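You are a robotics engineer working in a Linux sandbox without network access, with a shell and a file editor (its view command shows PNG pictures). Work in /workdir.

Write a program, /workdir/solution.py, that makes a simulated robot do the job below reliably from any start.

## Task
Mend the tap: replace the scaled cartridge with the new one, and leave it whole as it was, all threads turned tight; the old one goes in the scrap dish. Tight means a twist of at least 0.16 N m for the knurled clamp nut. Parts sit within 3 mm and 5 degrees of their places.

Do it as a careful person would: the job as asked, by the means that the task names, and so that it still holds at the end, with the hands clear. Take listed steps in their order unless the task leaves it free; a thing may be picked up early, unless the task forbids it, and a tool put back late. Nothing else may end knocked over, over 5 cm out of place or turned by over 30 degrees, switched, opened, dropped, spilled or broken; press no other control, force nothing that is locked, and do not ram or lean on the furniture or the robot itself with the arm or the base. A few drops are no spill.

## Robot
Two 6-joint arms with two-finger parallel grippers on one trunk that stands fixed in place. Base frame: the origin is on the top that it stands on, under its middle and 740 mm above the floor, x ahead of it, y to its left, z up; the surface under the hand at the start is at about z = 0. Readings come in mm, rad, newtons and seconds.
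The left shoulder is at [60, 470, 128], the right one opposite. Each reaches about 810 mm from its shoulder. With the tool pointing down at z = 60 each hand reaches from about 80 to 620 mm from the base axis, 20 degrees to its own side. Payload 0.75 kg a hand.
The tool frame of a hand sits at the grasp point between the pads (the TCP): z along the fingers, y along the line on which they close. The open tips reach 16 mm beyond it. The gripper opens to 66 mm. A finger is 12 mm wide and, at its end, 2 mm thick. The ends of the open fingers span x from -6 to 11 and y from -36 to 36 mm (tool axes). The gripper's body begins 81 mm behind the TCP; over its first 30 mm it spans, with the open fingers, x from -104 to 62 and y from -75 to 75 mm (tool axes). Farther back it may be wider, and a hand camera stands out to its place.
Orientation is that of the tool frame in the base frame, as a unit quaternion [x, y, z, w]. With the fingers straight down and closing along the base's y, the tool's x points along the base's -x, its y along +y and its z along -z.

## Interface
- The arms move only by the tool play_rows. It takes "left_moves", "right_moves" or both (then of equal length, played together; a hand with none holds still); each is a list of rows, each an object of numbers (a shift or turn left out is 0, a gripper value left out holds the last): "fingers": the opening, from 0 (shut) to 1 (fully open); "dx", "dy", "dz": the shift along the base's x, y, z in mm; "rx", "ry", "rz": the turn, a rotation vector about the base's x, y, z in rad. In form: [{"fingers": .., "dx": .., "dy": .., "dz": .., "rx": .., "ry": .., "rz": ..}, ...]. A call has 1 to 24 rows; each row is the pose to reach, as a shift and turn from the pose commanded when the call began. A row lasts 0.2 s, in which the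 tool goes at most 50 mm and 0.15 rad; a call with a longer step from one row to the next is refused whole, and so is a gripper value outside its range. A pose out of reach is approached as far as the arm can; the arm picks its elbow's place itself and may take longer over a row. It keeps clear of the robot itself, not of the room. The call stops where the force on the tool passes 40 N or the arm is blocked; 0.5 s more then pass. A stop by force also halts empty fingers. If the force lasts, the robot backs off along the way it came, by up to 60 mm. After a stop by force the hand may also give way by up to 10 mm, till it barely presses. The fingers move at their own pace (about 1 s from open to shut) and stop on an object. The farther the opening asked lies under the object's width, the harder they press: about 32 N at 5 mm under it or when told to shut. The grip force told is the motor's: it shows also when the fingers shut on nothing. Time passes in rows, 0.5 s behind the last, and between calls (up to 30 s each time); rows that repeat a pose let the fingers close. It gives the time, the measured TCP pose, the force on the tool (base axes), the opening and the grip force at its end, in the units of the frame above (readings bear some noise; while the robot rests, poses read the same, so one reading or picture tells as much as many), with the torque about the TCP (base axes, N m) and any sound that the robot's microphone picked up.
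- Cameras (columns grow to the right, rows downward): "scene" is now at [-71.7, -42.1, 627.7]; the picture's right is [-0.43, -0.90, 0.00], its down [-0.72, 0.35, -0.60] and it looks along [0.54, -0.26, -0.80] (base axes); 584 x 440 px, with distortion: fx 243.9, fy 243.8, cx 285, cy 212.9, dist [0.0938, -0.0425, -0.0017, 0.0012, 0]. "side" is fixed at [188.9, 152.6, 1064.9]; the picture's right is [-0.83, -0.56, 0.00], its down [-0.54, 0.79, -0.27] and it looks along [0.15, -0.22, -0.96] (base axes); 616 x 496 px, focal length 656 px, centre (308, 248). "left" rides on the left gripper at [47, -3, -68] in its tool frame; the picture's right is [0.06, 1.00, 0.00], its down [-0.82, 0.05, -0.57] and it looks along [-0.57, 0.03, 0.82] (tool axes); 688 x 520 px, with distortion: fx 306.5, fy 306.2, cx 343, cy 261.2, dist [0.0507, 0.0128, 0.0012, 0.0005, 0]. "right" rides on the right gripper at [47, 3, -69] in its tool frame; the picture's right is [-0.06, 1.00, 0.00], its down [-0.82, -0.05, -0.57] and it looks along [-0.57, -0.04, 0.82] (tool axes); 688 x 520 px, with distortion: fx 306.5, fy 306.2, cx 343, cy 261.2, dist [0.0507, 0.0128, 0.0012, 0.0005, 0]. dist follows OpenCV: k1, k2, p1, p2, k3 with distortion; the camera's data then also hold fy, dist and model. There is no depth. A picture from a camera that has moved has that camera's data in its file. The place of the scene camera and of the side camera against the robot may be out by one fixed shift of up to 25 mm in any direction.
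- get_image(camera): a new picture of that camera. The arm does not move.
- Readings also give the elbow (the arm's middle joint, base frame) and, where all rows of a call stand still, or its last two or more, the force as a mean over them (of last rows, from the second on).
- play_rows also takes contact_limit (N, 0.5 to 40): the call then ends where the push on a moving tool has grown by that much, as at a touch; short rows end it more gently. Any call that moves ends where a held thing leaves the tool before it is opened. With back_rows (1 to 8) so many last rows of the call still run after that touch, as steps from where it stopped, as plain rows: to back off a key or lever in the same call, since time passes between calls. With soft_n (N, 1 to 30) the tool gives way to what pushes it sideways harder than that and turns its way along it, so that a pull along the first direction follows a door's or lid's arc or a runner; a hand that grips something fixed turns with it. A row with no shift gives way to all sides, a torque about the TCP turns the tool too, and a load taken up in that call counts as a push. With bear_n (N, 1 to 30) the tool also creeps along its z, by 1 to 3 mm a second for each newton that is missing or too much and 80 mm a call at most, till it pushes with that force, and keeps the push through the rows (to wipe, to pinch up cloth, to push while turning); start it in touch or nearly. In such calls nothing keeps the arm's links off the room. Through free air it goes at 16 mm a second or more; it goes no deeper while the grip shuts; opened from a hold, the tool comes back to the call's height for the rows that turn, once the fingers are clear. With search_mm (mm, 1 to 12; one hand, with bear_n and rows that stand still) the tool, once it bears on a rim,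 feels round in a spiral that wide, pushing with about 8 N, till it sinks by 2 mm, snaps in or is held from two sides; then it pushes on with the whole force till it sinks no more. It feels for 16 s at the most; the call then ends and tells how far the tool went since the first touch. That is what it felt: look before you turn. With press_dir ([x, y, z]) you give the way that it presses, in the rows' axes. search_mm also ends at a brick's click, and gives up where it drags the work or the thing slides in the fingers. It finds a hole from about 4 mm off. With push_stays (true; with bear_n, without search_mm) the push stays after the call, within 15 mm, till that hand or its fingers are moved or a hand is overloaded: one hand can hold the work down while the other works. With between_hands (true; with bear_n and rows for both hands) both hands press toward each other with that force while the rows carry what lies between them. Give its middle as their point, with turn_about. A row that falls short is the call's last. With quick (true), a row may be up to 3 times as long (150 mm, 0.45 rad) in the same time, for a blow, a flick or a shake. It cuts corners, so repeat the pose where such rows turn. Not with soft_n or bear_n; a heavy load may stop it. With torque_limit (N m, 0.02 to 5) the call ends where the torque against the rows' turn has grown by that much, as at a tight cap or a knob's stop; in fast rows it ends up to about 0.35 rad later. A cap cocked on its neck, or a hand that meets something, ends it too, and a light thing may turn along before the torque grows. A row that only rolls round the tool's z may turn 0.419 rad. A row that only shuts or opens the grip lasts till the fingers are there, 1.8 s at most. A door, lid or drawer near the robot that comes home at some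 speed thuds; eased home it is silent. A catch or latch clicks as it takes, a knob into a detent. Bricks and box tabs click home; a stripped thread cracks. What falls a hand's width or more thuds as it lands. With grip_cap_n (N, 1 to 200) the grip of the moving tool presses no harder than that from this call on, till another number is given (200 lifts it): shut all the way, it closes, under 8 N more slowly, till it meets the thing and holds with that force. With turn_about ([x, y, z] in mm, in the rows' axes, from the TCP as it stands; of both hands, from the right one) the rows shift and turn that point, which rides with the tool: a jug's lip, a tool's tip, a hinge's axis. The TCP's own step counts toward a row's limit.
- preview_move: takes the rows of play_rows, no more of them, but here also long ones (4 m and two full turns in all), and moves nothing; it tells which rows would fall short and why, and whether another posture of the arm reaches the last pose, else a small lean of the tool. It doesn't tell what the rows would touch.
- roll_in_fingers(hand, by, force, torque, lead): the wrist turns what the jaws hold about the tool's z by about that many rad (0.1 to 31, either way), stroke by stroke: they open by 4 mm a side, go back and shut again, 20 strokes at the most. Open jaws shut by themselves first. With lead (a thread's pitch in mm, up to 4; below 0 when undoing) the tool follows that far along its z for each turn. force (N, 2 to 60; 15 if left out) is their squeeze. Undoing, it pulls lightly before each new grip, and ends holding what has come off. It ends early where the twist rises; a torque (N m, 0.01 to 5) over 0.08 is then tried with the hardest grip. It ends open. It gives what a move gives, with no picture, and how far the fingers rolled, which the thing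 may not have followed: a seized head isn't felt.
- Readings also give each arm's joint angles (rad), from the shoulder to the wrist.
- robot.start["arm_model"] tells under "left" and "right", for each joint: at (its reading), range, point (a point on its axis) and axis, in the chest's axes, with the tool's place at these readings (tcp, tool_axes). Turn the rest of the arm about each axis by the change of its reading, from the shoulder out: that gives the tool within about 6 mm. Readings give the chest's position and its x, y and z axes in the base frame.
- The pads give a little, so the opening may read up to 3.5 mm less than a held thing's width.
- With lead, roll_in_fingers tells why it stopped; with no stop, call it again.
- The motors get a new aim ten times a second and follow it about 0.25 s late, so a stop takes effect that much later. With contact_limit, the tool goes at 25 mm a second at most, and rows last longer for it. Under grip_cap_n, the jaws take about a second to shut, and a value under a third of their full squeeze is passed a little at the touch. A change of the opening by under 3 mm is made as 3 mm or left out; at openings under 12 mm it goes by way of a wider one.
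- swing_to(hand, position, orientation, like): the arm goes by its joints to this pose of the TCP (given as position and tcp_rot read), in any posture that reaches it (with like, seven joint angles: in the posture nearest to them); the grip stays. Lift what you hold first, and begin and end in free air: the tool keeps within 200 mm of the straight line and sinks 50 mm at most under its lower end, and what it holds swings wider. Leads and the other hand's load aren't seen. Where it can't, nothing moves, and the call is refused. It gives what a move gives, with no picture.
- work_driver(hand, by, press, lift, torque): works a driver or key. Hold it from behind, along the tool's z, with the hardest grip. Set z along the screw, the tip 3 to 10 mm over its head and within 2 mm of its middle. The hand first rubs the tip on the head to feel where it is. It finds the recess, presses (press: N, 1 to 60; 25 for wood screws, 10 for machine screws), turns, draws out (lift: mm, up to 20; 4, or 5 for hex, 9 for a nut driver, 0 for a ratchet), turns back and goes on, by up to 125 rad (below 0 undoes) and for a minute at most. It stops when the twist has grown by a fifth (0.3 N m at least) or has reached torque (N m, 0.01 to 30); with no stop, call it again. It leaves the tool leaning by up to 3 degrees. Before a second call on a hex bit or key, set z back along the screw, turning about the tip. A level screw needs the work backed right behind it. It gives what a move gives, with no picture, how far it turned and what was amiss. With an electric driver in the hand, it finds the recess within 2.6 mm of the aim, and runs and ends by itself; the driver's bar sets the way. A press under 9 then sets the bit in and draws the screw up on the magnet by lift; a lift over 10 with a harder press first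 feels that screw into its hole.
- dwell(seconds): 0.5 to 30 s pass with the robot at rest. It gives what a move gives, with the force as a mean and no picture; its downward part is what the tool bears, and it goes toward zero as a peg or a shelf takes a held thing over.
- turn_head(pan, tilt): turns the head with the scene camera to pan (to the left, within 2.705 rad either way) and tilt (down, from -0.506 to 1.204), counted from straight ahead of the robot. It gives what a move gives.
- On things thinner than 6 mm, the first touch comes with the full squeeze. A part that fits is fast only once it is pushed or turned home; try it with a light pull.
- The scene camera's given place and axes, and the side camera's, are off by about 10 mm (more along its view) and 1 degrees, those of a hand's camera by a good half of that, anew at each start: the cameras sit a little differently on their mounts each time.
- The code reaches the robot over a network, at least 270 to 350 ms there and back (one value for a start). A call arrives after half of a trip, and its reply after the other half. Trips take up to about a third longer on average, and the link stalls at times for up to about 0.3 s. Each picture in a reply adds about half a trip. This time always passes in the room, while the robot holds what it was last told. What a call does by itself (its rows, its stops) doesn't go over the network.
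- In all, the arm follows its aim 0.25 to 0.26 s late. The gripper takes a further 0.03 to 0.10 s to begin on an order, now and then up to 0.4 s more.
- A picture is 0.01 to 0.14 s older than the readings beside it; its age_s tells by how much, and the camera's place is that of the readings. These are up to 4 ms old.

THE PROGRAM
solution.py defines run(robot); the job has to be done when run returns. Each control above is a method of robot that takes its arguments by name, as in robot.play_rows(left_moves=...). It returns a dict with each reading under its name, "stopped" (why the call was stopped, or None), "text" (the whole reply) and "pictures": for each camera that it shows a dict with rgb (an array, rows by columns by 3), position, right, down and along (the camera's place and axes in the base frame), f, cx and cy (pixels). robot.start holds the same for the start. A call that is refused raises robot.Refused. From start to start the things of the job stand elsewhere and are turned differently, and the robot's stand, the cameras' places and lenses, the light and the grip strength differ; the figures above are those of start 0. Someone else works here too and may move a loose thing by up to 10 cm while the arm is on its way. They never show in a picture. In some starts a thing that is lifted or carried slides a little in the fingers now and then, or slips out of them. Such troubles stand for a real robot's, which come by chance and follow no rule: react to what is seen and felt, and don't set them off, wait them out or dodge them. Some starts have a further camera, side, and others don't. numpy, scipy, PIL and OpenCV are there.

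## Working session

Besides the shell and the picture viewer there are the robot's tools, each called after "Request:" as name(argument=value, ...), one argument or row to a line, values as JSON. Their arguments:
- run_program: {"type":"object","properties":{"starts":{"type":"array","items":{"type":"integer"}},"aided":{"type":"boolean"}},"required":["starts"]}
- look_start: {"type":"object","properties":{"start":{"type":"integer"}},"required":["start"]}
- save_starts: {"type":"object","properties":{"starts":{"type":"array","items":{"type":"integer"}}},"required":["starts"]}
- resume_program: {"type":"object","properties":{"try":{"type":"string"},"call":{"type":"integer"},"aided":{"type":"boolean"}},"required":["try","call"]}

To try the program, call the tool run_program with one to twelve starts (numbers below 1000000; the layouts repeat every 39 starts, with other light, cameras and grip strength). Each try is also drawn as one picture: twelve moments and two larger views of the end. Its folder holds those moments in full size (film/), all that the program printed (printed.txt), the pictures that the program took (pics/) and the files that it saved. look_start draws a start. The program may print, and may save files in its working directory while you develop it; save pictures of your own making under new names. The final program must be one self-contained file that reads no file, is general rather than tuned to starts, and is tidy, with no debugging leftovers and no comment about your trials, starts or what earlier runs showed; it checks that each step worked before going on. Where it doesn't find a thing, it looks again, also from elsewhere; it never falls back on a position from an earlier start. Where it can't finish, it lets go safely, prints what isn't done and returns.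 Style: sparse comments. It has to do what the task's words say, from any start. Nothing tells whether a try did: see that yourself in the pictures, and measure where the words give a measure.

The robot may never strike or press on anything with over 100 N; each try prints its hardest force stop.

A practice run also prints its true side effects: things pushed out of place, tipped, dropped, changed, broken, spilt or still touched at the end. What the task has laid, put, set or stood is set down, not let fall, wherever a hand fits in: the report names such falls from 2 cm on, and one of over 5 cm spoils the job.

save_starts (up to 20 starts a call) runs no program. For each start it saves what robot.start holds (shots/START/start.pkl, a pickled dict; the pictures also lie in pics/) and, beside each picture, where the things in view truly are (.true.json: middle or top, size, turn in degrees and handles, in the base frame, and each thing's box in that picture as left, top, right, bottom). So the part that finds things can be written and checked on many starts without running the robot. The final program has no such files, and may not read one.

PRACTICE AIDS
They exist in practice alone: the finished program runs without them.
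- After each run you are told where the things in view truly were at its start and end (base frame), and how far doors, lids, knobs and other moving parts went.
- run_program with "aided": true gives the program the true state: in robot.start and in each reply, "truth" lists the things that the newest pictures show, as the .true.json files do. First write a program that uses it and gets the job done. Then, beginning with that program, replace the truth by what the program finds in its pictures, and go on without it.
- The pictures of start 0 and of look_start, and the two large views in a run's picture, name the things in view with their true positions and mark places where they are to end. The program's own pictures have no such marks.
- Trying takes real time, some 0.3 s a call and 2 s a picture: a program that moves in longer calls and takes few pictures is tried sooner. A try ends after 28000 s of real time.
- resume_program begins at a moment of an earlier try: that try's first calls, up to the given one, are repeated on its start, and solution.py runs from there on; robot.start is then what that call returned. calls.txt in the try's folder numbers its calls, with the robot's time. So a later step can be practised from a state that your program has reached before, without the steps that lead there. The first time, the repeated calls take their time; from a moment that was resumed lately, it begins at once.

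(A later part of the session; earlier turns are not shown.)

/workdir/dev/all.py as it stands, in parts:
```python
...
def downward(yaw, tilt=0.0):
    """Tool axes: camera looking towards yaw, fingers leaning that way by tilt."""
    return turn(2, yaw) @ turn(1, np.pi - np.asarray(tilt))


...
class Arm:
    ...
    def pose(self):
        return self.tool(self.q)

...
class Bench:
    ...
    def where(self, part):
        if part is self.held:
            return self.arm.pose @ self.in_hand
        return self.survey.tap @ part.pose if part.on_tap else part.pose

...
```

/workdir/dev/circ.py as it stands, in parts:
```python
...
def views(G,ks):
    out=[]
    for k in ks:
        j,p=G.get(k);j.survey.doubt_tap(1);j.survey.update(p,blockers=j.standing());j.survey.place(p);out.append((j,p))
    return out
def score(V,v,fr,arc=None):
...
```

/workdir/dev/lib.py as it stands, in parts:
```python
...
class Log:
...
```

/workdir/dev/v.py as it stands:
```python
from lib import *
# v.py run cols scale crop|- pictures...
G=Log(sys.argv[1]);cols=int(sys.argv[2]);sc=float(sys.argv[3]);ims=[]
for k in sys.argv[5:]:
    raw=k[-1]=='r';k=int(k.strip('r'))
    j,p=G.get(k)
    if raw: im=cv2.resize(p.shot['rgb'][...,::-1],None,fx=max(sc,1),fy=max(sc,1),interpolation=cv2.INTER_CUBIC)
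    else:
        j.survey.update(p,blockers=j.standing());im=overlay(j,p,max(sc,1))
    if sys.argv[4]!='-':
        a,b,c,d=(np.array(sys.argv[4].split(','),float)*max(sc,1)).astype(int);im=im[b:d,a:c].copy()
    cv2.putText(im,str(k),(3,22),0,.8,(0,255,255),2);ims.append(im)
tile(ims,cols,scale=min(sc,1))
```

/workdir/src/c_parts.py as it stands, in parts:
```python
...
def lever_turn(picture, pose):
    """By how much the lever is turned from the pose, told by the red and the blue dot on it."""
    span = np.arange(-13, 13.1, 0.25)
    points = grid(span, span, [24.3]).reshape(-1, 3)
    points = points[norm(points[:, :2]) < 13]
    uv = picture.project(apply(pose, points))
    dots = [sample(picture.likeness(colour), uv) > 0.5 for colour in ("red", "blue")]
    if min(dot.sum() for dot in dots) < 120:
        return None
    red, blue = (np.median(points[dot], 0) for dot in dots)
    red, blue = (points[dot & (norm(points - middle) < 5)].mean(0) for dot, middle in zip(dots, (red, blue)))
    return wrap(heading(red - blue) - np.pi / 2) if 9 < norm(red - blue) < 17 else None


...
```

Request:
run_program(
  starts=[1],
  aided=true,
)

```text
start 1: the program ran to its end; ended at 428 s after 200 calls; force stops 0; side effects: none; picture: runs/014_start1/film.png
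truly, at the start (base frame, mm): mixer tap body middle [339.0, 115.0, 62.0], turned -124.0 degrees; new cartridge middle [427.0, -55.0, 45.0], turned 37.0 degrees; chrome shroud middle [321.0, 88.0, 129.0], turned -124.0 degrees; tap lever middle [341.0, 118.0, 179.0], turned -124.0 degrees; scrap dish top [285.0, -200.0, 12.0], turned -90.0 degrees; scrap dish middle [285.0, -200.0, 19.0], turned -90.0 degrees; green work board middle [365.0, 50.0, 4.0], turned -90.0 degrees; leaflet middle [635.0, 50.0, 133.0], turned -90.0 degrees
truly, at the end (base frame, mm): mixer tap body middle [338.0, 115.0, 62.0], turned -125.0 degrees; new cartridge middle [427.0, -55.0, 45.0], turned 37.0 degrees; thrust collar middle [479.0, 318.0, 12.0], turned -126.0 degrees; heat limiter ring middle [478.0, 229.0, 12.0], turned -126.0 degrees; knurled clamp nut middle [242.0, -41.0, 29.0], turned 30.0 degrees; chrome shroud middle [390.0, 290.0, 39.0], turned -125.0 degrees; tap lever middle [222.0, 231.0, 27.0], turned 57.0 degrees; scaled cartridge middle [320.0, 89.0, 135.0], turned -125.0 degrees; scrap dish top [285.0, -200.0, 12.0], turned -90.0 degrees; green work board middle [365.0, 50.0, 4.0], turned -90.0 degrees; leaflet middle [635.0, 50.0, 133.0], turned -90.0 degrees; peg tray middle [340.0, -460.0, 15.0], turned -90.0 degrees; peg middle [225.0, -450.0, 8.0], turned -100.0 degrees; blue pyjama top middle [360.0, 542.0, 36.0], its own corners (two of the hem, then the upper outer ends) [[355.0, 621.0, 5.0], [364.0, 549.0, 5.0], [261.0, 492.0, 5.0], [436.0, 596.0, 5.0]], the middle of its top edge [338.0, 458.0, 9.0], 20% lying open; washing tub middle [350.0, 545.0, 42.0], turned 180.0 degrees; scrap dish middle [285.0, -200.0, 19.0], turned -90.0 degrees
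.35 311.92  25.46] F [1.  0.2 3.9]
 185 p48        push 3.0 went 1.13 [489.43 311.41  24.33] F [2.5 0.2 9.1]
 186 p48        push 3.0 went 0.14 [489.45 311.41  24.19] F [ 2.7 -1.8 13.5]
 186 p48     down at [488.3  315.54   7.44]
 190 p49     look 1 1 [326.05  86.96] 55.05 [-0.08 -0.11 -0.47  0.6  -0.46  0.51]
 190 p49     measure thrust collar outline 0.87 colour 1.0 [-0.8   0.25  0.  ] tilt [0. 0.] spin 0.0 at [487.5  315.79   8.  ]
 190 p49        T thrust collar [479. 318.] z [8.0, 16.0] yaw -126.0 tilt 0
 190 p49  == 7 put the old cartridge in the scrap dish t 398 real 534
 190 p49   plan old cartridge True right [79.46 27.  ] [ 289.83 -195.21   12.  ]
 194 p50     look 32 32 [326.7   85.99] 54.82 [0.46 0.36 0.26 0.28 0.12 0.07]
 194 p50     measure old cartridge outline 0.48 colour 0.34 [-0.03  0.2   0.  ] tilt [0. 0.] spin 0.0 at [326.66  86.19  98.  ]
 194 p50     measure old cartridge outline 0.49 colour 0.34 [-0.03 -0.49  0.71] tilt [0. 0.] spin 0.0 at [326.66  85.51  98.71]
 198 p51     look 63 65 [327.09  86.48] 54.77 [ 0.77 -0.14  0.03  0.12  0.25 -0.42]
 198 p51    find old cartridge 0.36 [430.54 -49.89]
 198 p51     measure old cartridge outline 0.57 colour 0.44 [ 2.99 -7.31  0.  ] tilt [0. 0.] spin 0.0 at [433.53 -57.2    8.  ]
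 200 p52     look 65 71 [325.89  86.55] 54.6 [-0.43 -0.35 -0.42  0.06 -0.35  0.15]
 200 p52    find old cartridge 0.79 [439.14 -31.44]
 200 p52     measure old cartridge outline 0.41 colour 0.92 [ -2.82 -12.1    0.  ] tilt [0. 0.] spin 0.0 at [436.32 -43.55   8.  ]
Traceback (most recent call last):
  File "solution.py", line 1369, in run
    try: _run(REC)
         ~~~~^^^^^
  File "solution.py", line 1300, in run
    while not step():
              ~~~~^^
  File "solution.py", line 1350, in f
    return step()
  File "solution.py", line 1285, in <lambda>
    return words % part.name, lambda: self.carry(part, deliver)
                                      ~~~~~~~~~~^^^^^^^^^^^^^^^
  File "solution.py", line 1213, in carry
    self.take(part, arm, yaw, tilt)
    ~~~~~~~~~^^^^^^^^^^^^^^^^^^^^^^
  File "solution.py", line 1101, in take
    self.approach(part, arm, yaw, tilt)
    ~~~~~~~~~~~~~^^^^^^^^^^^^^^^^^^^^^^
  File "solution.py", line 1079, in approach
    self.refind(part, picture)
    ~~~~~~~~~~~^^^^^^^^^^^^^^^
  File "solution.py", line 1098, in refind
    raise Mishap("the " + part.name + " wasn't in its place")
<run_path>.Mishap: the old cartridge wasn't in its place

real 563 cpu 25 calls 200 pics 52 t 428
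```

```bash
cd /workdir; grep -v "settle" runs/014_start1/printed.txt | cut -c1-170 | head -190
```

```text
   0 p0   == 0 find the things t 0 real 0
   6 p2      search 83 100 [326.18  89.55] [342.    91.     0.94]
   8 p3      search 76 100 [326.58  91.21] [336.   112.     0.94]
  10 p4      look 76 100 [328.26  87.51] 55.65 [ 0.06 -0.51  0.18 -0.05  0.56 -0.11]
  10 p4   facing [1.9  3.33]
  12 p5      look 75 80 [328.86  87.18] 55.64 [-0.13 -0.12  0.33  0.07  0.45  0.16]
  14 p6      look 79 80 [329.11  87.72] 55.59 [-0.47  0.05  0.14 -0.15  0.12  0.09]
  16 p7      look 74 74 [328.76  87.92] 55.61 [ 0.13  0.44  0.1   0.1  -0.21  0.03]
  18 p8      look 83 83 [328.97  87.83] 55.61 [ 0.54 -0.01 -0.1  -0.29  0.05 -0.54]
  20 p9      look 76 77 [328.98  87.62] 55.65 [ 0.63  0.22 -0.11 -0.02 -0.27 -0.55]
  23 p10     search 68 100 [331.4  86.5] [333.   130.     7.22]
  25 p11     search 81 100 [328.96  87.35] [339.   100.     7.21]
  27 p12     look 52 54 [328.73  87.4 ] 55.68 [ 0.07  0.52 -0.04 -0.21 -0.24 -0.16]
  29 p13     look 62 64 [328.82  87.07] 55.69 [-0.65 -0.23 -0.19 -0.4  -0.34  0.01]
  31 p14     look 88 88 [328.84  87.09] 55.68 [ 0.41  0.84  0.14  0.04 -0.47 -0.3 ]
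  34 p15     look 57 61 [328.96  87.03] 55.67 [-0.74 -0.24  0.05 -0.63 -0.14  0.13]
  36 p16     look 80 80 [328.96  87.06] 55.67 [ 0.05  0.26  0.05 -0.21 -0.04 -0.52]
  38 p17     look 73 77 [328.97  87.05] 55.67 [ 0.25  0.08  0.75  0.17  0.75 -0.28]
  38 p17     look 76 76 [329.3   86.41] 55.68 [0. 0. 0. 0. 0. 0.]
  38 p17     look 82 82 [329.24  85.02] 55.73 [-0.   -0.   -0.   -0.    0.01  0.  ]
  38 p17     look 73 73 [328.14  88.84] 55.48 [-0.34  0.07 -0.03 -0.1  -0.06 -0.04]
  38 p17     look 74 74 [328.82  86.82] 55.59 [ 0.11 -0.62  0.01  0.02  0.43 -0.05]
  38 p17     look 76 81 [328.82  86.9 ] 55.64 [-0.15 -0.15  0.24  0.06  0.39  0.17]
  38 p17     look 79 80 [328.65  87.8 ] 55.61 [-0.44  0.12  0.22 -0.22  0.21  0.07]
  38 p17     look 74 74 [328.61  87.87] 55.6 [ 0.16  0.46  0.18  0.1  -0.08  0.02]
  38 p17     look 84 84 [328.94  87.74] 55.6 [ 0.57  0.01 -0.09 -0.26  0.06 -0.53]
  38 p17     look 76 77 [329.18  87.46] 55.62 [ 0.67  0.24 -0.08  0.04 -0.24 -0.52]
  38 p17     look 66 68 [329.66  87.22] 55.56 [ 0. -0. -0. -0.  0. -0.]
  38 p17     look 78 84 [328.85  87.32] 55.67 [-0.97 -0.07 -0.27 -0.17 -0.17  0.51]
  38 p17     look 52 54 [328.64  87.37] 55.68 [ 0.04  0.48 -0.1  -0.2  -0.26 -0.11]
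  38 p17     look 62 64 [328.77  87.03] 55.69 [-0.64 -0.28 -0.23 -0.34 -0.35  0.03]
  38 p17     look 88 88 [328.79  87.05] 55.69 [ 0.37  0.84  0.15  0.02 -0.43 -0.27]
  38 p17     look 57 61 [328.9   86.99] 55.67 [-0.67 -0.26  0.02 -0.57 -0.11  0.11]
  38 p17     look 80 80 [328.9   87.01] 55.68 [ 0.05  0.26  0.07 -0.2  -0.   -0.51]
  38 p17     look 73 77 [328.92  87.01] 55.67 [ 0.28  0.07  0.73  0.15  0.77 -0.31]
  38 p17  calib [ 0.1  -0.12  0.35  0.47 -3.09  3.05] [1.76 2.01 1.58] [-0.79 -0.57  0.7   1.09 -1.86 -0.55] [ 1.24 -7.28  0.31]
  38 p17    find scrap dish 0.81 [ 289.83 -195.21]
  38 p17    find new cartridge 0.61 [432.26 -56.9 ]
  38 p17  == 1 take off the lever t 92 real 105
  38 p17   plan lever True left [-99.93   0.  ] [248.57 259.45   8.  ]
  41 p18     look 19 19 [329.07  87.65] 55.59 [ 0.16  0.17  0.48 -0.18  0.68 -0.01]
  41 p18     measure lever outline 0.64 colour 1.0 [0.38 0.28 0.  ] tilt [0. 0.] spin 179.84 at [329.44  87.94 160.  ]
  41 p18        T lever [320.9  88.2] z [160.0, 198.0] yaw -124.0 tilt 0
  44 p19     look 19 34 [329.13  87.75] 55.68 [-0.19  0.35  0.58 -0.33  0.66  0.11]
  44 p19     measure lever outline 0.56 colour 1.0 [-0.28 -0.41  0.  ] tilt [0. 0.] spin -0.15 at [329.23  87.63 160.  ]
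  45 p19     grip 47.3 22.6
  47 p20     look 19 33 [327.34  88.13] 54.99 [ 0.03  0.33  0.43 -0.05  0.45  0.04]
  47 p20     measure lever outline 0.53 colour 1.0 [-0.17 -0.54 -1.52] tilt [0.16 0.99] spin -1.01 at [328.58  86.84 176.39]
  47 p20     in hand [ 2.72 -0.08 22.21] [0.79 0.14] width 47.2
  47 p20        T lever [320.4  87.5] z [176.0, 215.0] yaw -125.0 tilt 1
  50 p21     look 0 1 [327.27  88.07] 55.0 [-0.24 -0.11  0.1  -0.38  0.31 -0.05]
  50 p21     measure lever outline 0.56 colour 0.97 [-0.04  0.06 -0.52] tilt [-0.4   1.17] spin -0.26 at [249.06 257.65  94.09]
  50 p21     in hand [ 2.65 -0.02 22.73] [0.41 0.14] width 47.2
  50 p21        T lever [241.1 259.8] z [94.0, 134.0] yaw 56.0 tilt 1
  53 p21        push 3.0 went 3.55 [250.81 260.95  31.28] F [-0.1 -0.3  3.1]
  54 p21        push 3.0 went 1.7 [250.37 261.58  29.58] F [-0.6  1.3 10.6]
  55 p21        push 3.0 went 0.82 [250.45 261.45  28.76] F [-3.1  2.9 15.1]
  55 p21     down at [250.15 258.55   6.06]
  59 p22     look 0 0 [327.15  87.95] 55.02 [-0.8  -0.41  0.03 -0.92  0.52  0.13]
  59 p22     measure lever outline 0.52 colour 0.99 [-0.16  0.7   0.  ] tilt [0. 0.] spin -0.43 at [250.   259.25   8.  ]
  59 p22        T lever [241.6 261.2] z [8.0, 46.0] yaw 57.0 tilt 0
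  59 p22  == 2 take off the shroud t 143 real 172
  59 p22   plan shroud True left [-55.04   0.  ] [398.34 287.85   8.  ]
  62 p23     look 39 39 [326.57  87.79] 54.66 [-0.53  0.19  0.25 -0.47  0.33  0.17]
  62 p23     measure shroud outline 0.61 colour 1.0 [ 0.31 -0.08  0.  ] tilt [0. 0.] spin 0.0 at [326.87  87.7   98.  ]
  62 p23        T shroud [319.  89.] z [98.0, 160.0] yaw -125.0 tilt 0
  71 p24     look 30 30 [326.51  87.74] 54.81 [-0.35  0.29  0.48 -0.48  0.62  0.05]
  71 p24     measure shroud outline 0.51 colour 1.0 [ 0.05 -0.23  0.  ] tilt [0. 0.] spin 0.0 at [326.86  87.43  98.  ]
  72 p24     grip 51.0 22.5
  74 p25     look 40 40 [326.52  87.8 ] 54.73 [-0.11  0.17  0.21 -0.2   0.22  0.01]
  74 p25     measure shroud outline 0.66 colour 1.0 [ 0.3  -0.03  1.17] tilt [-0.37  0.53] spin 0.0 at [326.57  88.64 182.85]
  74 p25     in hand [ 2.19  0.23 44.54] [ 1.05 -0.14] width 51.0
  74 p25        T shroud [319.  89.] z [182.0, 243.0] yaw -125.0 tilt 0
  76 p26     look 23 26 [326.57  86.48] 54.93 [-0.46 -0.33 -0.68 -0.09 -0.53  0.24]
  76 p26     measure shroud outline 0.64 colour 0.98 [-0.18  0.02  0.17] tilt [-0.46  0.11] spin 0.0 at [401.91 288.15  91.64]
  76 p26     in hand [ 2.31  0.09 44.37] [ 1.01 -0.14] width 51.0
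  76 p26        T shroud [393. 290.] z [91.0, 152.0] yaw -124.0 tilt 0
  79 p26        push 3.0 went 2.58 [400.36 286.06  52.85] F [ 1.1 -1.3  5.8]
  80 p26        push 3.0 went 0.11 [400.19 286.1   52.74] F [-2.8  1.2 12.9]
  80 p26     down at [398.47 288.55   8.41]
  84 p27     look 14 17 [326.1   86.18] 54.74 [-0.26 -0.64 -0.78  0.24 -0.45  0.24]
  84 p27     measure shroud outline 0.57 colour 0.99 [ 0.09 -0.03  0.  ] tilt [0. 0.] spin 0.0 at [398.56 288.51   8.  ]
  84 p27        T shroud [390. 290.] z [8.0, 69.0] yaw -125.0 tilt 0
  84 p27  == 3 take off the limiter ring t 190 real 232
  84 p27   plan limiter ring True left [-70.27   0.  ] [487.82 227.31   8.  ]
  86 p28     look 39 39 [326.43  87.63] 54.74 [ 0.28  0.15  0.15 -0.03  0.23 -0.1 ]
  86 p28     measure limiter ring outline 0.6 colour 0.87 [1.18 0.6  0.  ] tilt [0. 0.] spin 0.0 at [327.62  88.23 149.  ]
  86 p28        T limiter ring [320.  89.] z [149.0, 157.0] yaw -125.0 tilt 0
  90 p29     look 37 37 [326.59  87.61] 54.78 [-0.05  0.4   0.6  -0.15  0.64  0.05]
  90 p29     measure limiter ring outline 0.58 colour 0.79 [-0.06 -0.68  0.  ] tilt [0. 0.] spin 0.0 at [327.71  87.53 149.  ]
  91 p29     grip 29.0 21.6
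  93 p30     look 41 41 [326.54  87.56] 54.69 [-0.16  0.17  0.38 -0.25  0.5   0.1 ]
  93 p30     measure limiter ring outline 0.68 colour 1.0 [-0.15  0.65  0.85] tilt [ 1.   -2.64] spin 0.0 at [327.71  87.94 183.02]
  93 p30     in hand [ 3.33  0.08 16.06] [-2.31 -0.02] width 29.0
  93 p30        T limiter ring [320.  88.] z [182.0, 190.0] yaw -125.0 tilt 0
  95 p31     look 13 16 [326.12  86.89] 54.76 [-0.62 -0.21 -0.32  0.04 -0.31  0.31]
  95 p31     measure limiter ring outline 0.68 colour 1.0 [ 0.1  -0.36 -0.39] tilt [-1.37  2.73] spin 0.0 at [489.8  228.73  87.7 ]
  95 p31     in hand [ 2.97  0.04 16.47] [ 0.58 -0.02] width 29.0
  95 p31        T limiter ring [481. 231.] z [87.0, 97.0] yaw -125.0 tilt 3
  97 p31        push 3.0 went 2.23 [488.35 223.43  27.95] F [0.2 0.1 2.9]
  98 p31        push 3.0 went 1.6 [488.15 223.3   26.35] F [ 1.3 -1.4  3.9]
  99 p31        push 3.0 went 2.3 [488.76 223.23  24.06] F [ 1.6 -1.   5.7]
 100 p31        push 3.0 went 0.1 [488.9  223.11  23.96] F [ 2.8 -1.2 13.4]
 100 p31     down at [487.95 226.08   7.52]
 104 p32     look 14 15 [325.97  86.77] 54.62 [-0.34 -0.23 -0.27  0.08 -0.19  0.23]
 104 p32     measure limiter ring outline 0.75 colour 1.0 [-1.92  0.87  0.  ] tilt [0. 0.] spin 0.0 at [486.03 226.96   8.  ]
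 104 p32        T limiter ring [478. 229.] z [8.0, 16.0] yaw -126.0 tilt 0
 104 p32  == 4 undo the clamp nut t 226 real 282
 106 p33     look 44 44 [326.44  87.5 ] 54.77 [ 0.05  0.22  0.28 -0.07  0.28  0.06]
 106 p33     measure clamp nut outline 0.62 colour 1.0 [0.5 0.2 0. ] tilt [0. 0.] spin 0.0 at [326.94  87.7  104.  ]
 106 p33        T clamp nut [319.  89.] z [104.0, 145.0] yaw -125.0 tilt 0
 111 p34     look 32 32 [326.48  87.57] 54.73 [-0.21  0.02  0.27 -0.26  0.46  0.1 ]
 111 p34     measure clamp nut outline 0.52 colour 1.0 [ 0.   -0.16  0.  ] tilt [0. 0.] spin 0.0 at [326.99  87.6  104.  ]
 114 p35     look 27 27 [326.23  87.18] 54.79 [-0.23 -0.14 -0.06 -0.17  0.06  0.07]
 114 p35     measure clamp nut outline 0.62 colour 1.0 [ 1.99 -1.2   2.18] tilt [0. 0.] spin 0.0 at [328.72  86.02 106.18]
 114 p35        T clamp nut [319.  89.] z [104.0, 145.0] yaw -125.0 tilt 0
 114 p35        T tap [319.4  88.4] z [8.0, 116.0] yaw -125.0 tilt 0
 119 p35     grip 45.2 22.5 [ 0.12  0.03 -0.03]
 120 p35     stroke 0 [ 0.25  0.18 -0.07] [ 4.8 -6.   6. ] 43.8 [327.44  86.16 136.25]
 123 p36     look 27 27 [326.85  86.16] 54.92 [ 0.02 -0.08 -0.02 -0.09 -0.05 -0.18]
 123 p36     measure clamp nut outline 0.63 colour 1.0 [-0.7   0.58  1.46] tilt [0. 0.] spin 0.0 at [328.65  85.58 107.64]
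 123 p36        T clamp nut [319.  89.] z [105.0, 147.0] yaw -177.0 tilt 0
 123 p36        T tap [319.4  88.4] z [8.0, 116.0] yaw -125.0 tilt 0
 125 p36     grip 44.9 22.5 [0.05 0.3  0.02]
 126 p36     stroke 1 [ 0.15  0.05 -0.08] [-1.6  0.6  2.4] 44.9 [327.46  85.54 136.57]
 129 p37     look 33 33 [327.2   86.21] 54.79 [-0.13 -0.07 -0.08 -0.1  -0.03  0.07]
 129 p37     measure clamp nut outline 0.64 colour 1.0 [-1.11  0.6   0.78] tilt [0. 0.] spin 0.0 at [327.88  86.22 108.42]
 129 p37        T clamp nut [320.  88.] z [107.0, 148.0] yaw 144.0 tilt 0
 129 p37        T tap [319.4  88.4] z [8.0, 116.0] yaw -125.0 tilt 0
 131 p37     grip 45.0 22.5 [0.24 0.   0.04]
 132 p37     stroke 2 [-0.14 -0.09 -0.08] [-0.1 -1.   4.3] 44.9 [327.33  87.05 137.59]
 135 p38     look 29 29 [327.2   86.24] 54.71 [-0.08 -0.46 -0.28 -0.07  0.03  0.07]
 135 p38     measure clamp nut outline 0.62 colour 1.0 [0.1  0.   1.26] tilt [0. 0.] spin 0.0 at [327.99  86.26 109.68]
 135 p38        T clamp nut [319.  88.] z [108.0, 149.0] yaw 103.0 tilt 0
 135 p38        T tap [319.4  88.4] z [8.0, 116.0] yaw -125.0 tilt 0
 136 p38     grip 43.9 22.1 [ 0.17 -0.04 -0.05]
 137 p38     stroke 3 [-0.05  0.04 -0.08] [-1.1  2.6  2.6] 43.9 [326.45  87.4  137.12]
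 140 p39     look 26 26 [327.18  86.21] 54.77 [-0.01 -0.21 -0.13 -0.03  0.   -0.01]
 140 p39     measure clamp nut outline 0.61 colour 1.0 [-0.46 -0.17  0.56] tilt [0. 0.] spin 0.0 at [327.51  86.06 110.24]
 140 p39        T clamp nut [319.  88.] z [109.0, 150.0] yaw 63.0 tilt 0
 140 p39        T tap [319.4  88.4] z [8.0, 116.0] yaw -125.0 tilt 0
 144 p39     grip 45.2 22.7 [ 0.07 -0.07  0.02]
 145 p39     stroke 4 [ 0.1   0.01 -0.02] [-0.5 -0.3  1.2] 45.2 [327.56  87.39 138.39]
 149 p39  == 5 take off the clamp nut t 324 real 424
 149 p39   plan clamp nut True left [-55.14   0.  ] [246.11 -41.19   8.  ]
 151 p40     look 43 43 [326.38  87.44] 54.81 [ 0.36  0.34  0.42  0.04  0.47 -0.16]
 151 p40     measure clamp nut outline 0.64 colour 1.0 [-0.23  0.31  0.  ] tilt [0. 0.] spin 0.0 at [326.48  87.59 108.6 ]
 151 p40        T clamp nut [319.  89.] z [109.0, 150.0] yaw 31.0 tilt 0
 154 p41     look 31 31 [326.42  87.67] 54.81 [-0.27  0.3   0.22 -0.37  0.19  0.02]
 154 p41     measure clamp nut outline 0.55 colour 1.0 [0.36 0.   0.  ] tilt [0. 0.] spin 0.0 at [326.88  87.82 108.6 ]
 155 p41     grip 45.1 22.4
 157 p42     look 40 40 [326.35  87.56] 54.84 [ 0.15  0.05  0.18 -0.16  0.3  -0.18]
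 157 p42     measure clamp nut outline 0.6 colour 1.0 [ 0.21 -0.25  2.1 ] tilt [-0.88  1.11] spin 0.0 at [328.31  89.54 188.24]
 157 p42     in hand [ 3.34  0.03 30.78] [1.57 0.13] width 45.1
 157 p42        T clamp nut [321.  90.] z [186.0, 228.0] yaw 30.0 tilt 0
 159 p43     look 16 26 [326.8   88.42] 54.83 [0.09 0.67 0.46 0.13 0.19 0.1 ]
 159 p43     measure clamp nut outline 0.61 colour 1.0 [-0.03  0.09 -0.03] tilt [ 0.18 -0.12] spin 0.0 at [243.69 -41.93  86.18]
 159 p43     in hand [ 3.43  0.06 30.81] [1.38 0.13] width 45.1
 159 p43        T clamp nut [237. -42.] z [83.0, 126.0] yaw 30.0 tilt 2
 162 p43        push 3.0 went 1.62 [249.99 -44.28  41.88] F [-0.6  0.1  5.9]
 163 p43        push 3.0 went 0.66 [250.46 -44.46  41.22] F [-0.1  0.8  8.4]
 163 p43     down at [248.18 -40.93  10.51]
 167 p44     look 13 25 [326.59  88.09] 54.87 [0.09 0.3  0.35 0.13 0.3  0.06]
 167 p44     measure clamp nut outline 0.61 colour 1.0 [ 0.49 -0.72  0.  ] tilt [0. 0.] spin 0.0 at [248.67 -41.64   8.  ]
 167 p44        T clamp nut [242. -41.] z [8.0, 49.0] yaw 30.0 tilt 0
 167 p44  == 6 take off the thrust collar t 356 real 473
 167 p44   plan thrust collar True left [-70.09   0.  ] [488.29 317.26   8.  ]
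 169 p45     look 57 57 [326.48  87.69] 54.8 [ 0.21 -0.18  0.12 -0.05  0.38 -0.13]
 169 p45     measure thrust collar outline 0.75 colour 0.79 [0.96 0.47 0.  ] tilt [0. 0.] spin 0.0 at [327.44  88.16 134.  ]
 169 p45        T thrust collar [320.  89.] z [134.0, 142.0] yaw -125.0 tilt 0
 172 p46     look 40 40 [326.39  87.42] 54.86 [-0.06  0.13  0.24 -0.21  0.33 -0.07]
 172 p46     measure thrust collar outline 0.59 colour 0.5 [ 0.17 -0.23  0.  ] tilt [0. 0.] spin 0.0 at [327.52  87.67 134.  ]
 177 p46     grip 28.6 22.6
 179 p47     look 46 46 [326.46  87.61] 54.81 [-0.18 -0.07 -0.03 -0.17  0.04  0.09]
 179 p47     measure thrust collar outline 0.62 colour 0.57 [-0.08  0.58  1.65] tilt [ 1.35 -3.65] spin 0.0 at [327.    88.33 182.02]
 179 p47     in hand [ 4.57  0.12 15.92] [-3.67  0.21] width 28.6
 179 p47        T thrust collar [319.  89.] z [180.0, 189.0] yaw -125.0 tilt 0
 181 p48     look 0 0 [326.44  87.57] 54.81 [-0.5  -0.34 -0.51  0.15 -0.34  0.36]
 181 p48     measure thrust collar outline 0.68 colour 0.86 [ 0.23 -0.75 -0.9 ] tilt [-2.08  4.8 ] spin 0.0 at [491.16 319.08  88.1 ]
 181 p48     in hand [ 3.84  0.07 16.86] [1.64 0.21] width 28.6
 181 p48        T thrust collar [482. 322.] z [87.0, 98.0] yaw -125.0 tilt 4
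 184 p48        push 3.0 went 3.38 [489.35 311.92  25.46] F [1.  0.2 3.9]
 185 p48        push 3.0 went 1.13 [489.43 311.41  24.33] F [2.5 0.2 9.1]
 186 p48        push 3.0 went 0.14 [489.45 311.41  24.19] F [ 2.7 -1.8 13.5]
 186 p48     down at [488.3  315.54   7.44]
 190 p49     look 1 1 [326.05  86.96] 55.05 [-0.08 -0.11 -0.47  0.6  -0.46  0.51]
 190 p49     measure thrust collar outline 0.87 colour 1.0 [-0.8   0.25  0.  ] tilt [0. 0.] spin 0.0 at [487.5  315.79   8.  ]
 190 p49        T thrust collar [479. 318.] z [8.0, 16.0] yaw -126.0 tilt 0
 190 p49  == 7 put the old cartridge in the scrap dish t 398 real 534
 190 p49   plan old cartridge True right [79.46 27.  ] [ 289.83 -195.21   12.  ]
```

```bash
cd /workdir && sed -i 's/wrap(heading(red - blue) - np.pi \/ 2)/wrap(heading(red - blue) + np.pi \/ 2)/' src/c_parts.py && cd dev && python3 v.py 014 3 2.0 200,60,500,380 50r 47r 48r 46r 42r 45r
```

```text
(no output)
```

View /workdir/dev/m.png

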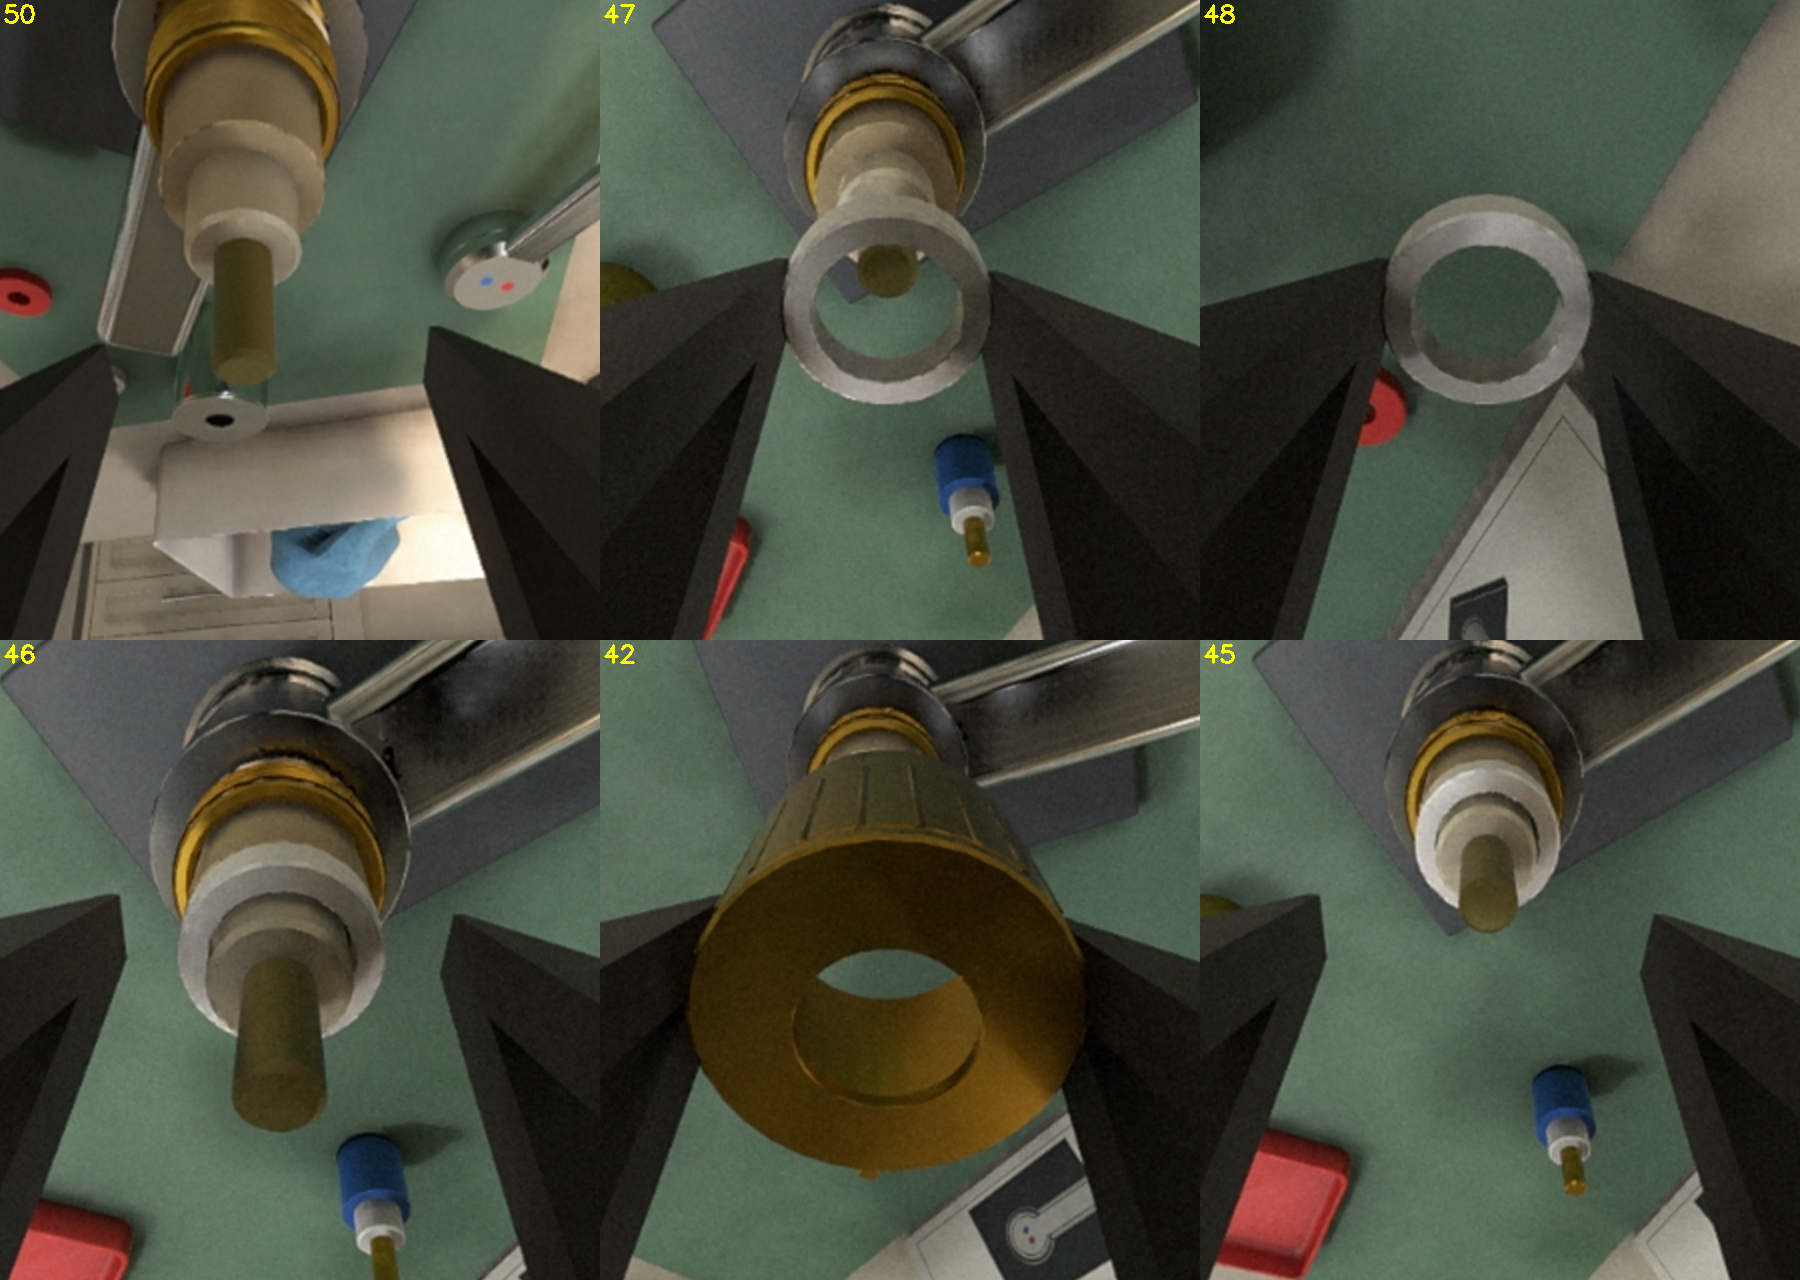

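```bash
cd /workdir/dev && cat > circ2.py <<'E'
from circ import *
def fitr(V,name,r,z,fr=lambda j:j.survey.tap,arc=None,xy=(0,0),dr=1.0):
    best=None;rng=np.random.default_rng(0)
    for t in range(10):
        v0=np.array([*xy,r],float)+(t>0)*rng.uniform(-1,1,3)*(1.5,1.5,dr)
        o=minimize(lambda v:-score(V,np.r_[v,z],fr,arc),v0,method='Nelder-Mead',options=dict(initial_simplex=v0+np.vstack([[0]*3,np.eye(3)*.5]),xatol=.02,fatol=1e-4))
        if best is None or o.fun<best.fun: best=o
    print(name,best.x,round(-best.fun,2));return best.x
def prof(V,name,xy,z,r0,r1,fr=lambda j:j.survey.tap,arc=None):
    rs=np.arange(r0,r1,.1);s=np.array([score(V,(*xy,r,z),fr,arc) for r in rs])
    print(name,'z',z,[(round(rs[i],1).item(),round(s[i],2).item()) for i in range(1,len(s)-1) if s[i]>=s[i-1] and s[i]>s[i+1] and s[i]>.25])
if __name__=='__main__':
    G=Log('014')
    for ks,nm,r,z in(([45],'collar',15,142),([46],'collar',15,142),([28],'ring',15,157),([29],'ring',15,157),([33],'nut',22.7,145.2),([34],'nut',22.7,145.2),([41],'nut',22.7,149.8),([23],'shroud',25,159.5),([24],'shroud',25,159.5),([50],'boss',9.5,149),([50],'body',15,134),([46],'stem',5,172),([50],'stem',5,172),([19],'lever',20,184.3),([18],'lever',20,184.3)):
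        V=views(G,ks);x=fitr(V,nm+str(ks),r,z);prof(V,'     ',x[:2],z,3,r+3)
    for k,nm,r,z in((48,'collar',15,8),(47,'collar',15,8),(31,'ring',15,8),(30,'ring',15,8),(43,'nut',22.7,41),(26,'shroud',25.2,61.4)):
        V=views(G,[k]);j=V[0][0];F=j.where(j.held);F[:3,:3]=j.arm.pose[:3,:3]@downward(0).T
        x=fitr(V,nm+str(k),r,z,lambda j:F);prof(V,'     ',x[:2],z,3,r+3,lambda j:F)
E
python3 circ2.py
```

```text
collar[45] [ 1.16  0.13 15.25] 0.72
      z 142 [(8.4, 0.46), (9.8, 0.55), (15.2, 0.72)]
collar[46] [ 0.4  -1.28 14.69] 0.57
      z 142 [(6.2, 0.31), (9.9, 0.4), (11.0, 0.51), (12.4, 0.27), (12.8, 0.27), (14.7, 0.57), (17.3, 0.3)]
ring[28] [ 1.38  0.01 15.35] 0.62
      z 157 [(4.6, 0.37), (5.3, 0.43), (15.3, 0.62), (17.8, 0.35)]
ring[29] [ 0.4  -1.12 14.84] 0.63
      z 157 [(3.2, 0.3), (4.1, 0.25), (5.7, 0.42), (14.9, 0.63), (17.6, 0.31)]
nut[33] [ 0.27 -0.43 22.63] 0.69
      z 145.2 [(4.0, 0.41), (7.2, 0.28), (7.6, 0.28), (9.8, 0.57), (11.1, 0.58), (22.6, 0.69)]
nut[34] [ 0.23 -0.5  23.02] 0.65
      z 145.2 [(4.4, 0.26), (8.3, 0.32), (9.3, 0.37), (10.0, 0.34), (10.9, 0.5), (23.0, 0.65)]
nut[41] [ 0.19 -0.93 22.95] 0.66
      z 149.8 [(5.0, 0.46), (9.2, 0.47), (10.5, 0.55), (11.3, 0.56), (22.9, 0.66)]
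shroud[23] [-0.04 -0.42 25.58] 0.74
      z 159.5 [(4.6, 0.29), (5.9, 0.34), (6.3, 0.34), (8.1, 0.57), (10.6, 0.27), (10.8, 0.27), (25.6, 0.74)]
shroud[24] [ 0.16 -0.85 25.82] 0.73
      z 159.5 [(5.4, 0.31), (5.9, 0.28), (6.5, 0.27), (6.9, 0.29), (8.3, 0.56), (25.8, 0.73), (26.3, 0.48), (27.0, 0.27)]
boss[50] [ 0.15 -0.14 10.16] 0.54
      z 149 [(4.3, 0.46), (8.6, 0.34), (10.1, 0.54)]
body[50] [-7.27 -4.71 16.94] 0.44
      z 134 [(13.5, 0.3), (16.4, 0.44), (16.6, 0.44), (16.9, 0.44), (17.8, 0.4)]
stem[46] [ 0.77 -0.62  4.97] 0.57
      z 172 [(5.0, 0.56)]
stem[50] [1.8  0.25 4.05] 0.48
      z 172 [(4.1, 0.48), (6.3, 0.27)]
lever[19] [-0.07 -0.2  20.12] 0.62
      z 184.3 [(3.2, 0.3), (8.6, 0.27), (8.9, 0.27), (20.1, 0.62)]
lever[18] [ 0.45 -0.08 20.  ] 0.63
      z 184.3 [(3.7, 0.31), (8.7, 0.29), (20.0, 0.63), (21.8, 0.32), (22.1, 0.31)]
collar48 [-0.04 -0.07 14.64] 0.7
      z 8 [(10.5, 0.68), (14.6, 0.7), (16.4, 0.4)]
collar47 [ 0.65  0.   14.69] 0.67
      z 8 [(10.8, 0.62), (14.7, 0.67)]
ring31 [-1.07 -0.04 15.6 ] 0.67
      z 8 [(4.8, 0.51), (9.7, 0.26), (14.1, 0.33), (15.6, 0.66)]
ring30 [ 0.06 -0.01 14.71] 0.72
      z 8 [(4.1, 0.3), (5.7, 0.63), (14.7, 0.72), (17.2, 0.3)]
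nut43 [-0.74  0.08 22.03] 0.74
      z 41 [(9.3, 0.32), (10.7, 0.57), (11.1, 0.57), (22.0, 0.73), (23.5, 0.33)]
shroud26 [-0.94 -0.17 25.42] 0.7
      z 61.4 [(6.6, 0.32), (7.0, 0.29), (8.1, 0.65), (25.4, 0.7), (26.0, 0.45), (26.7, 0.26)]
```

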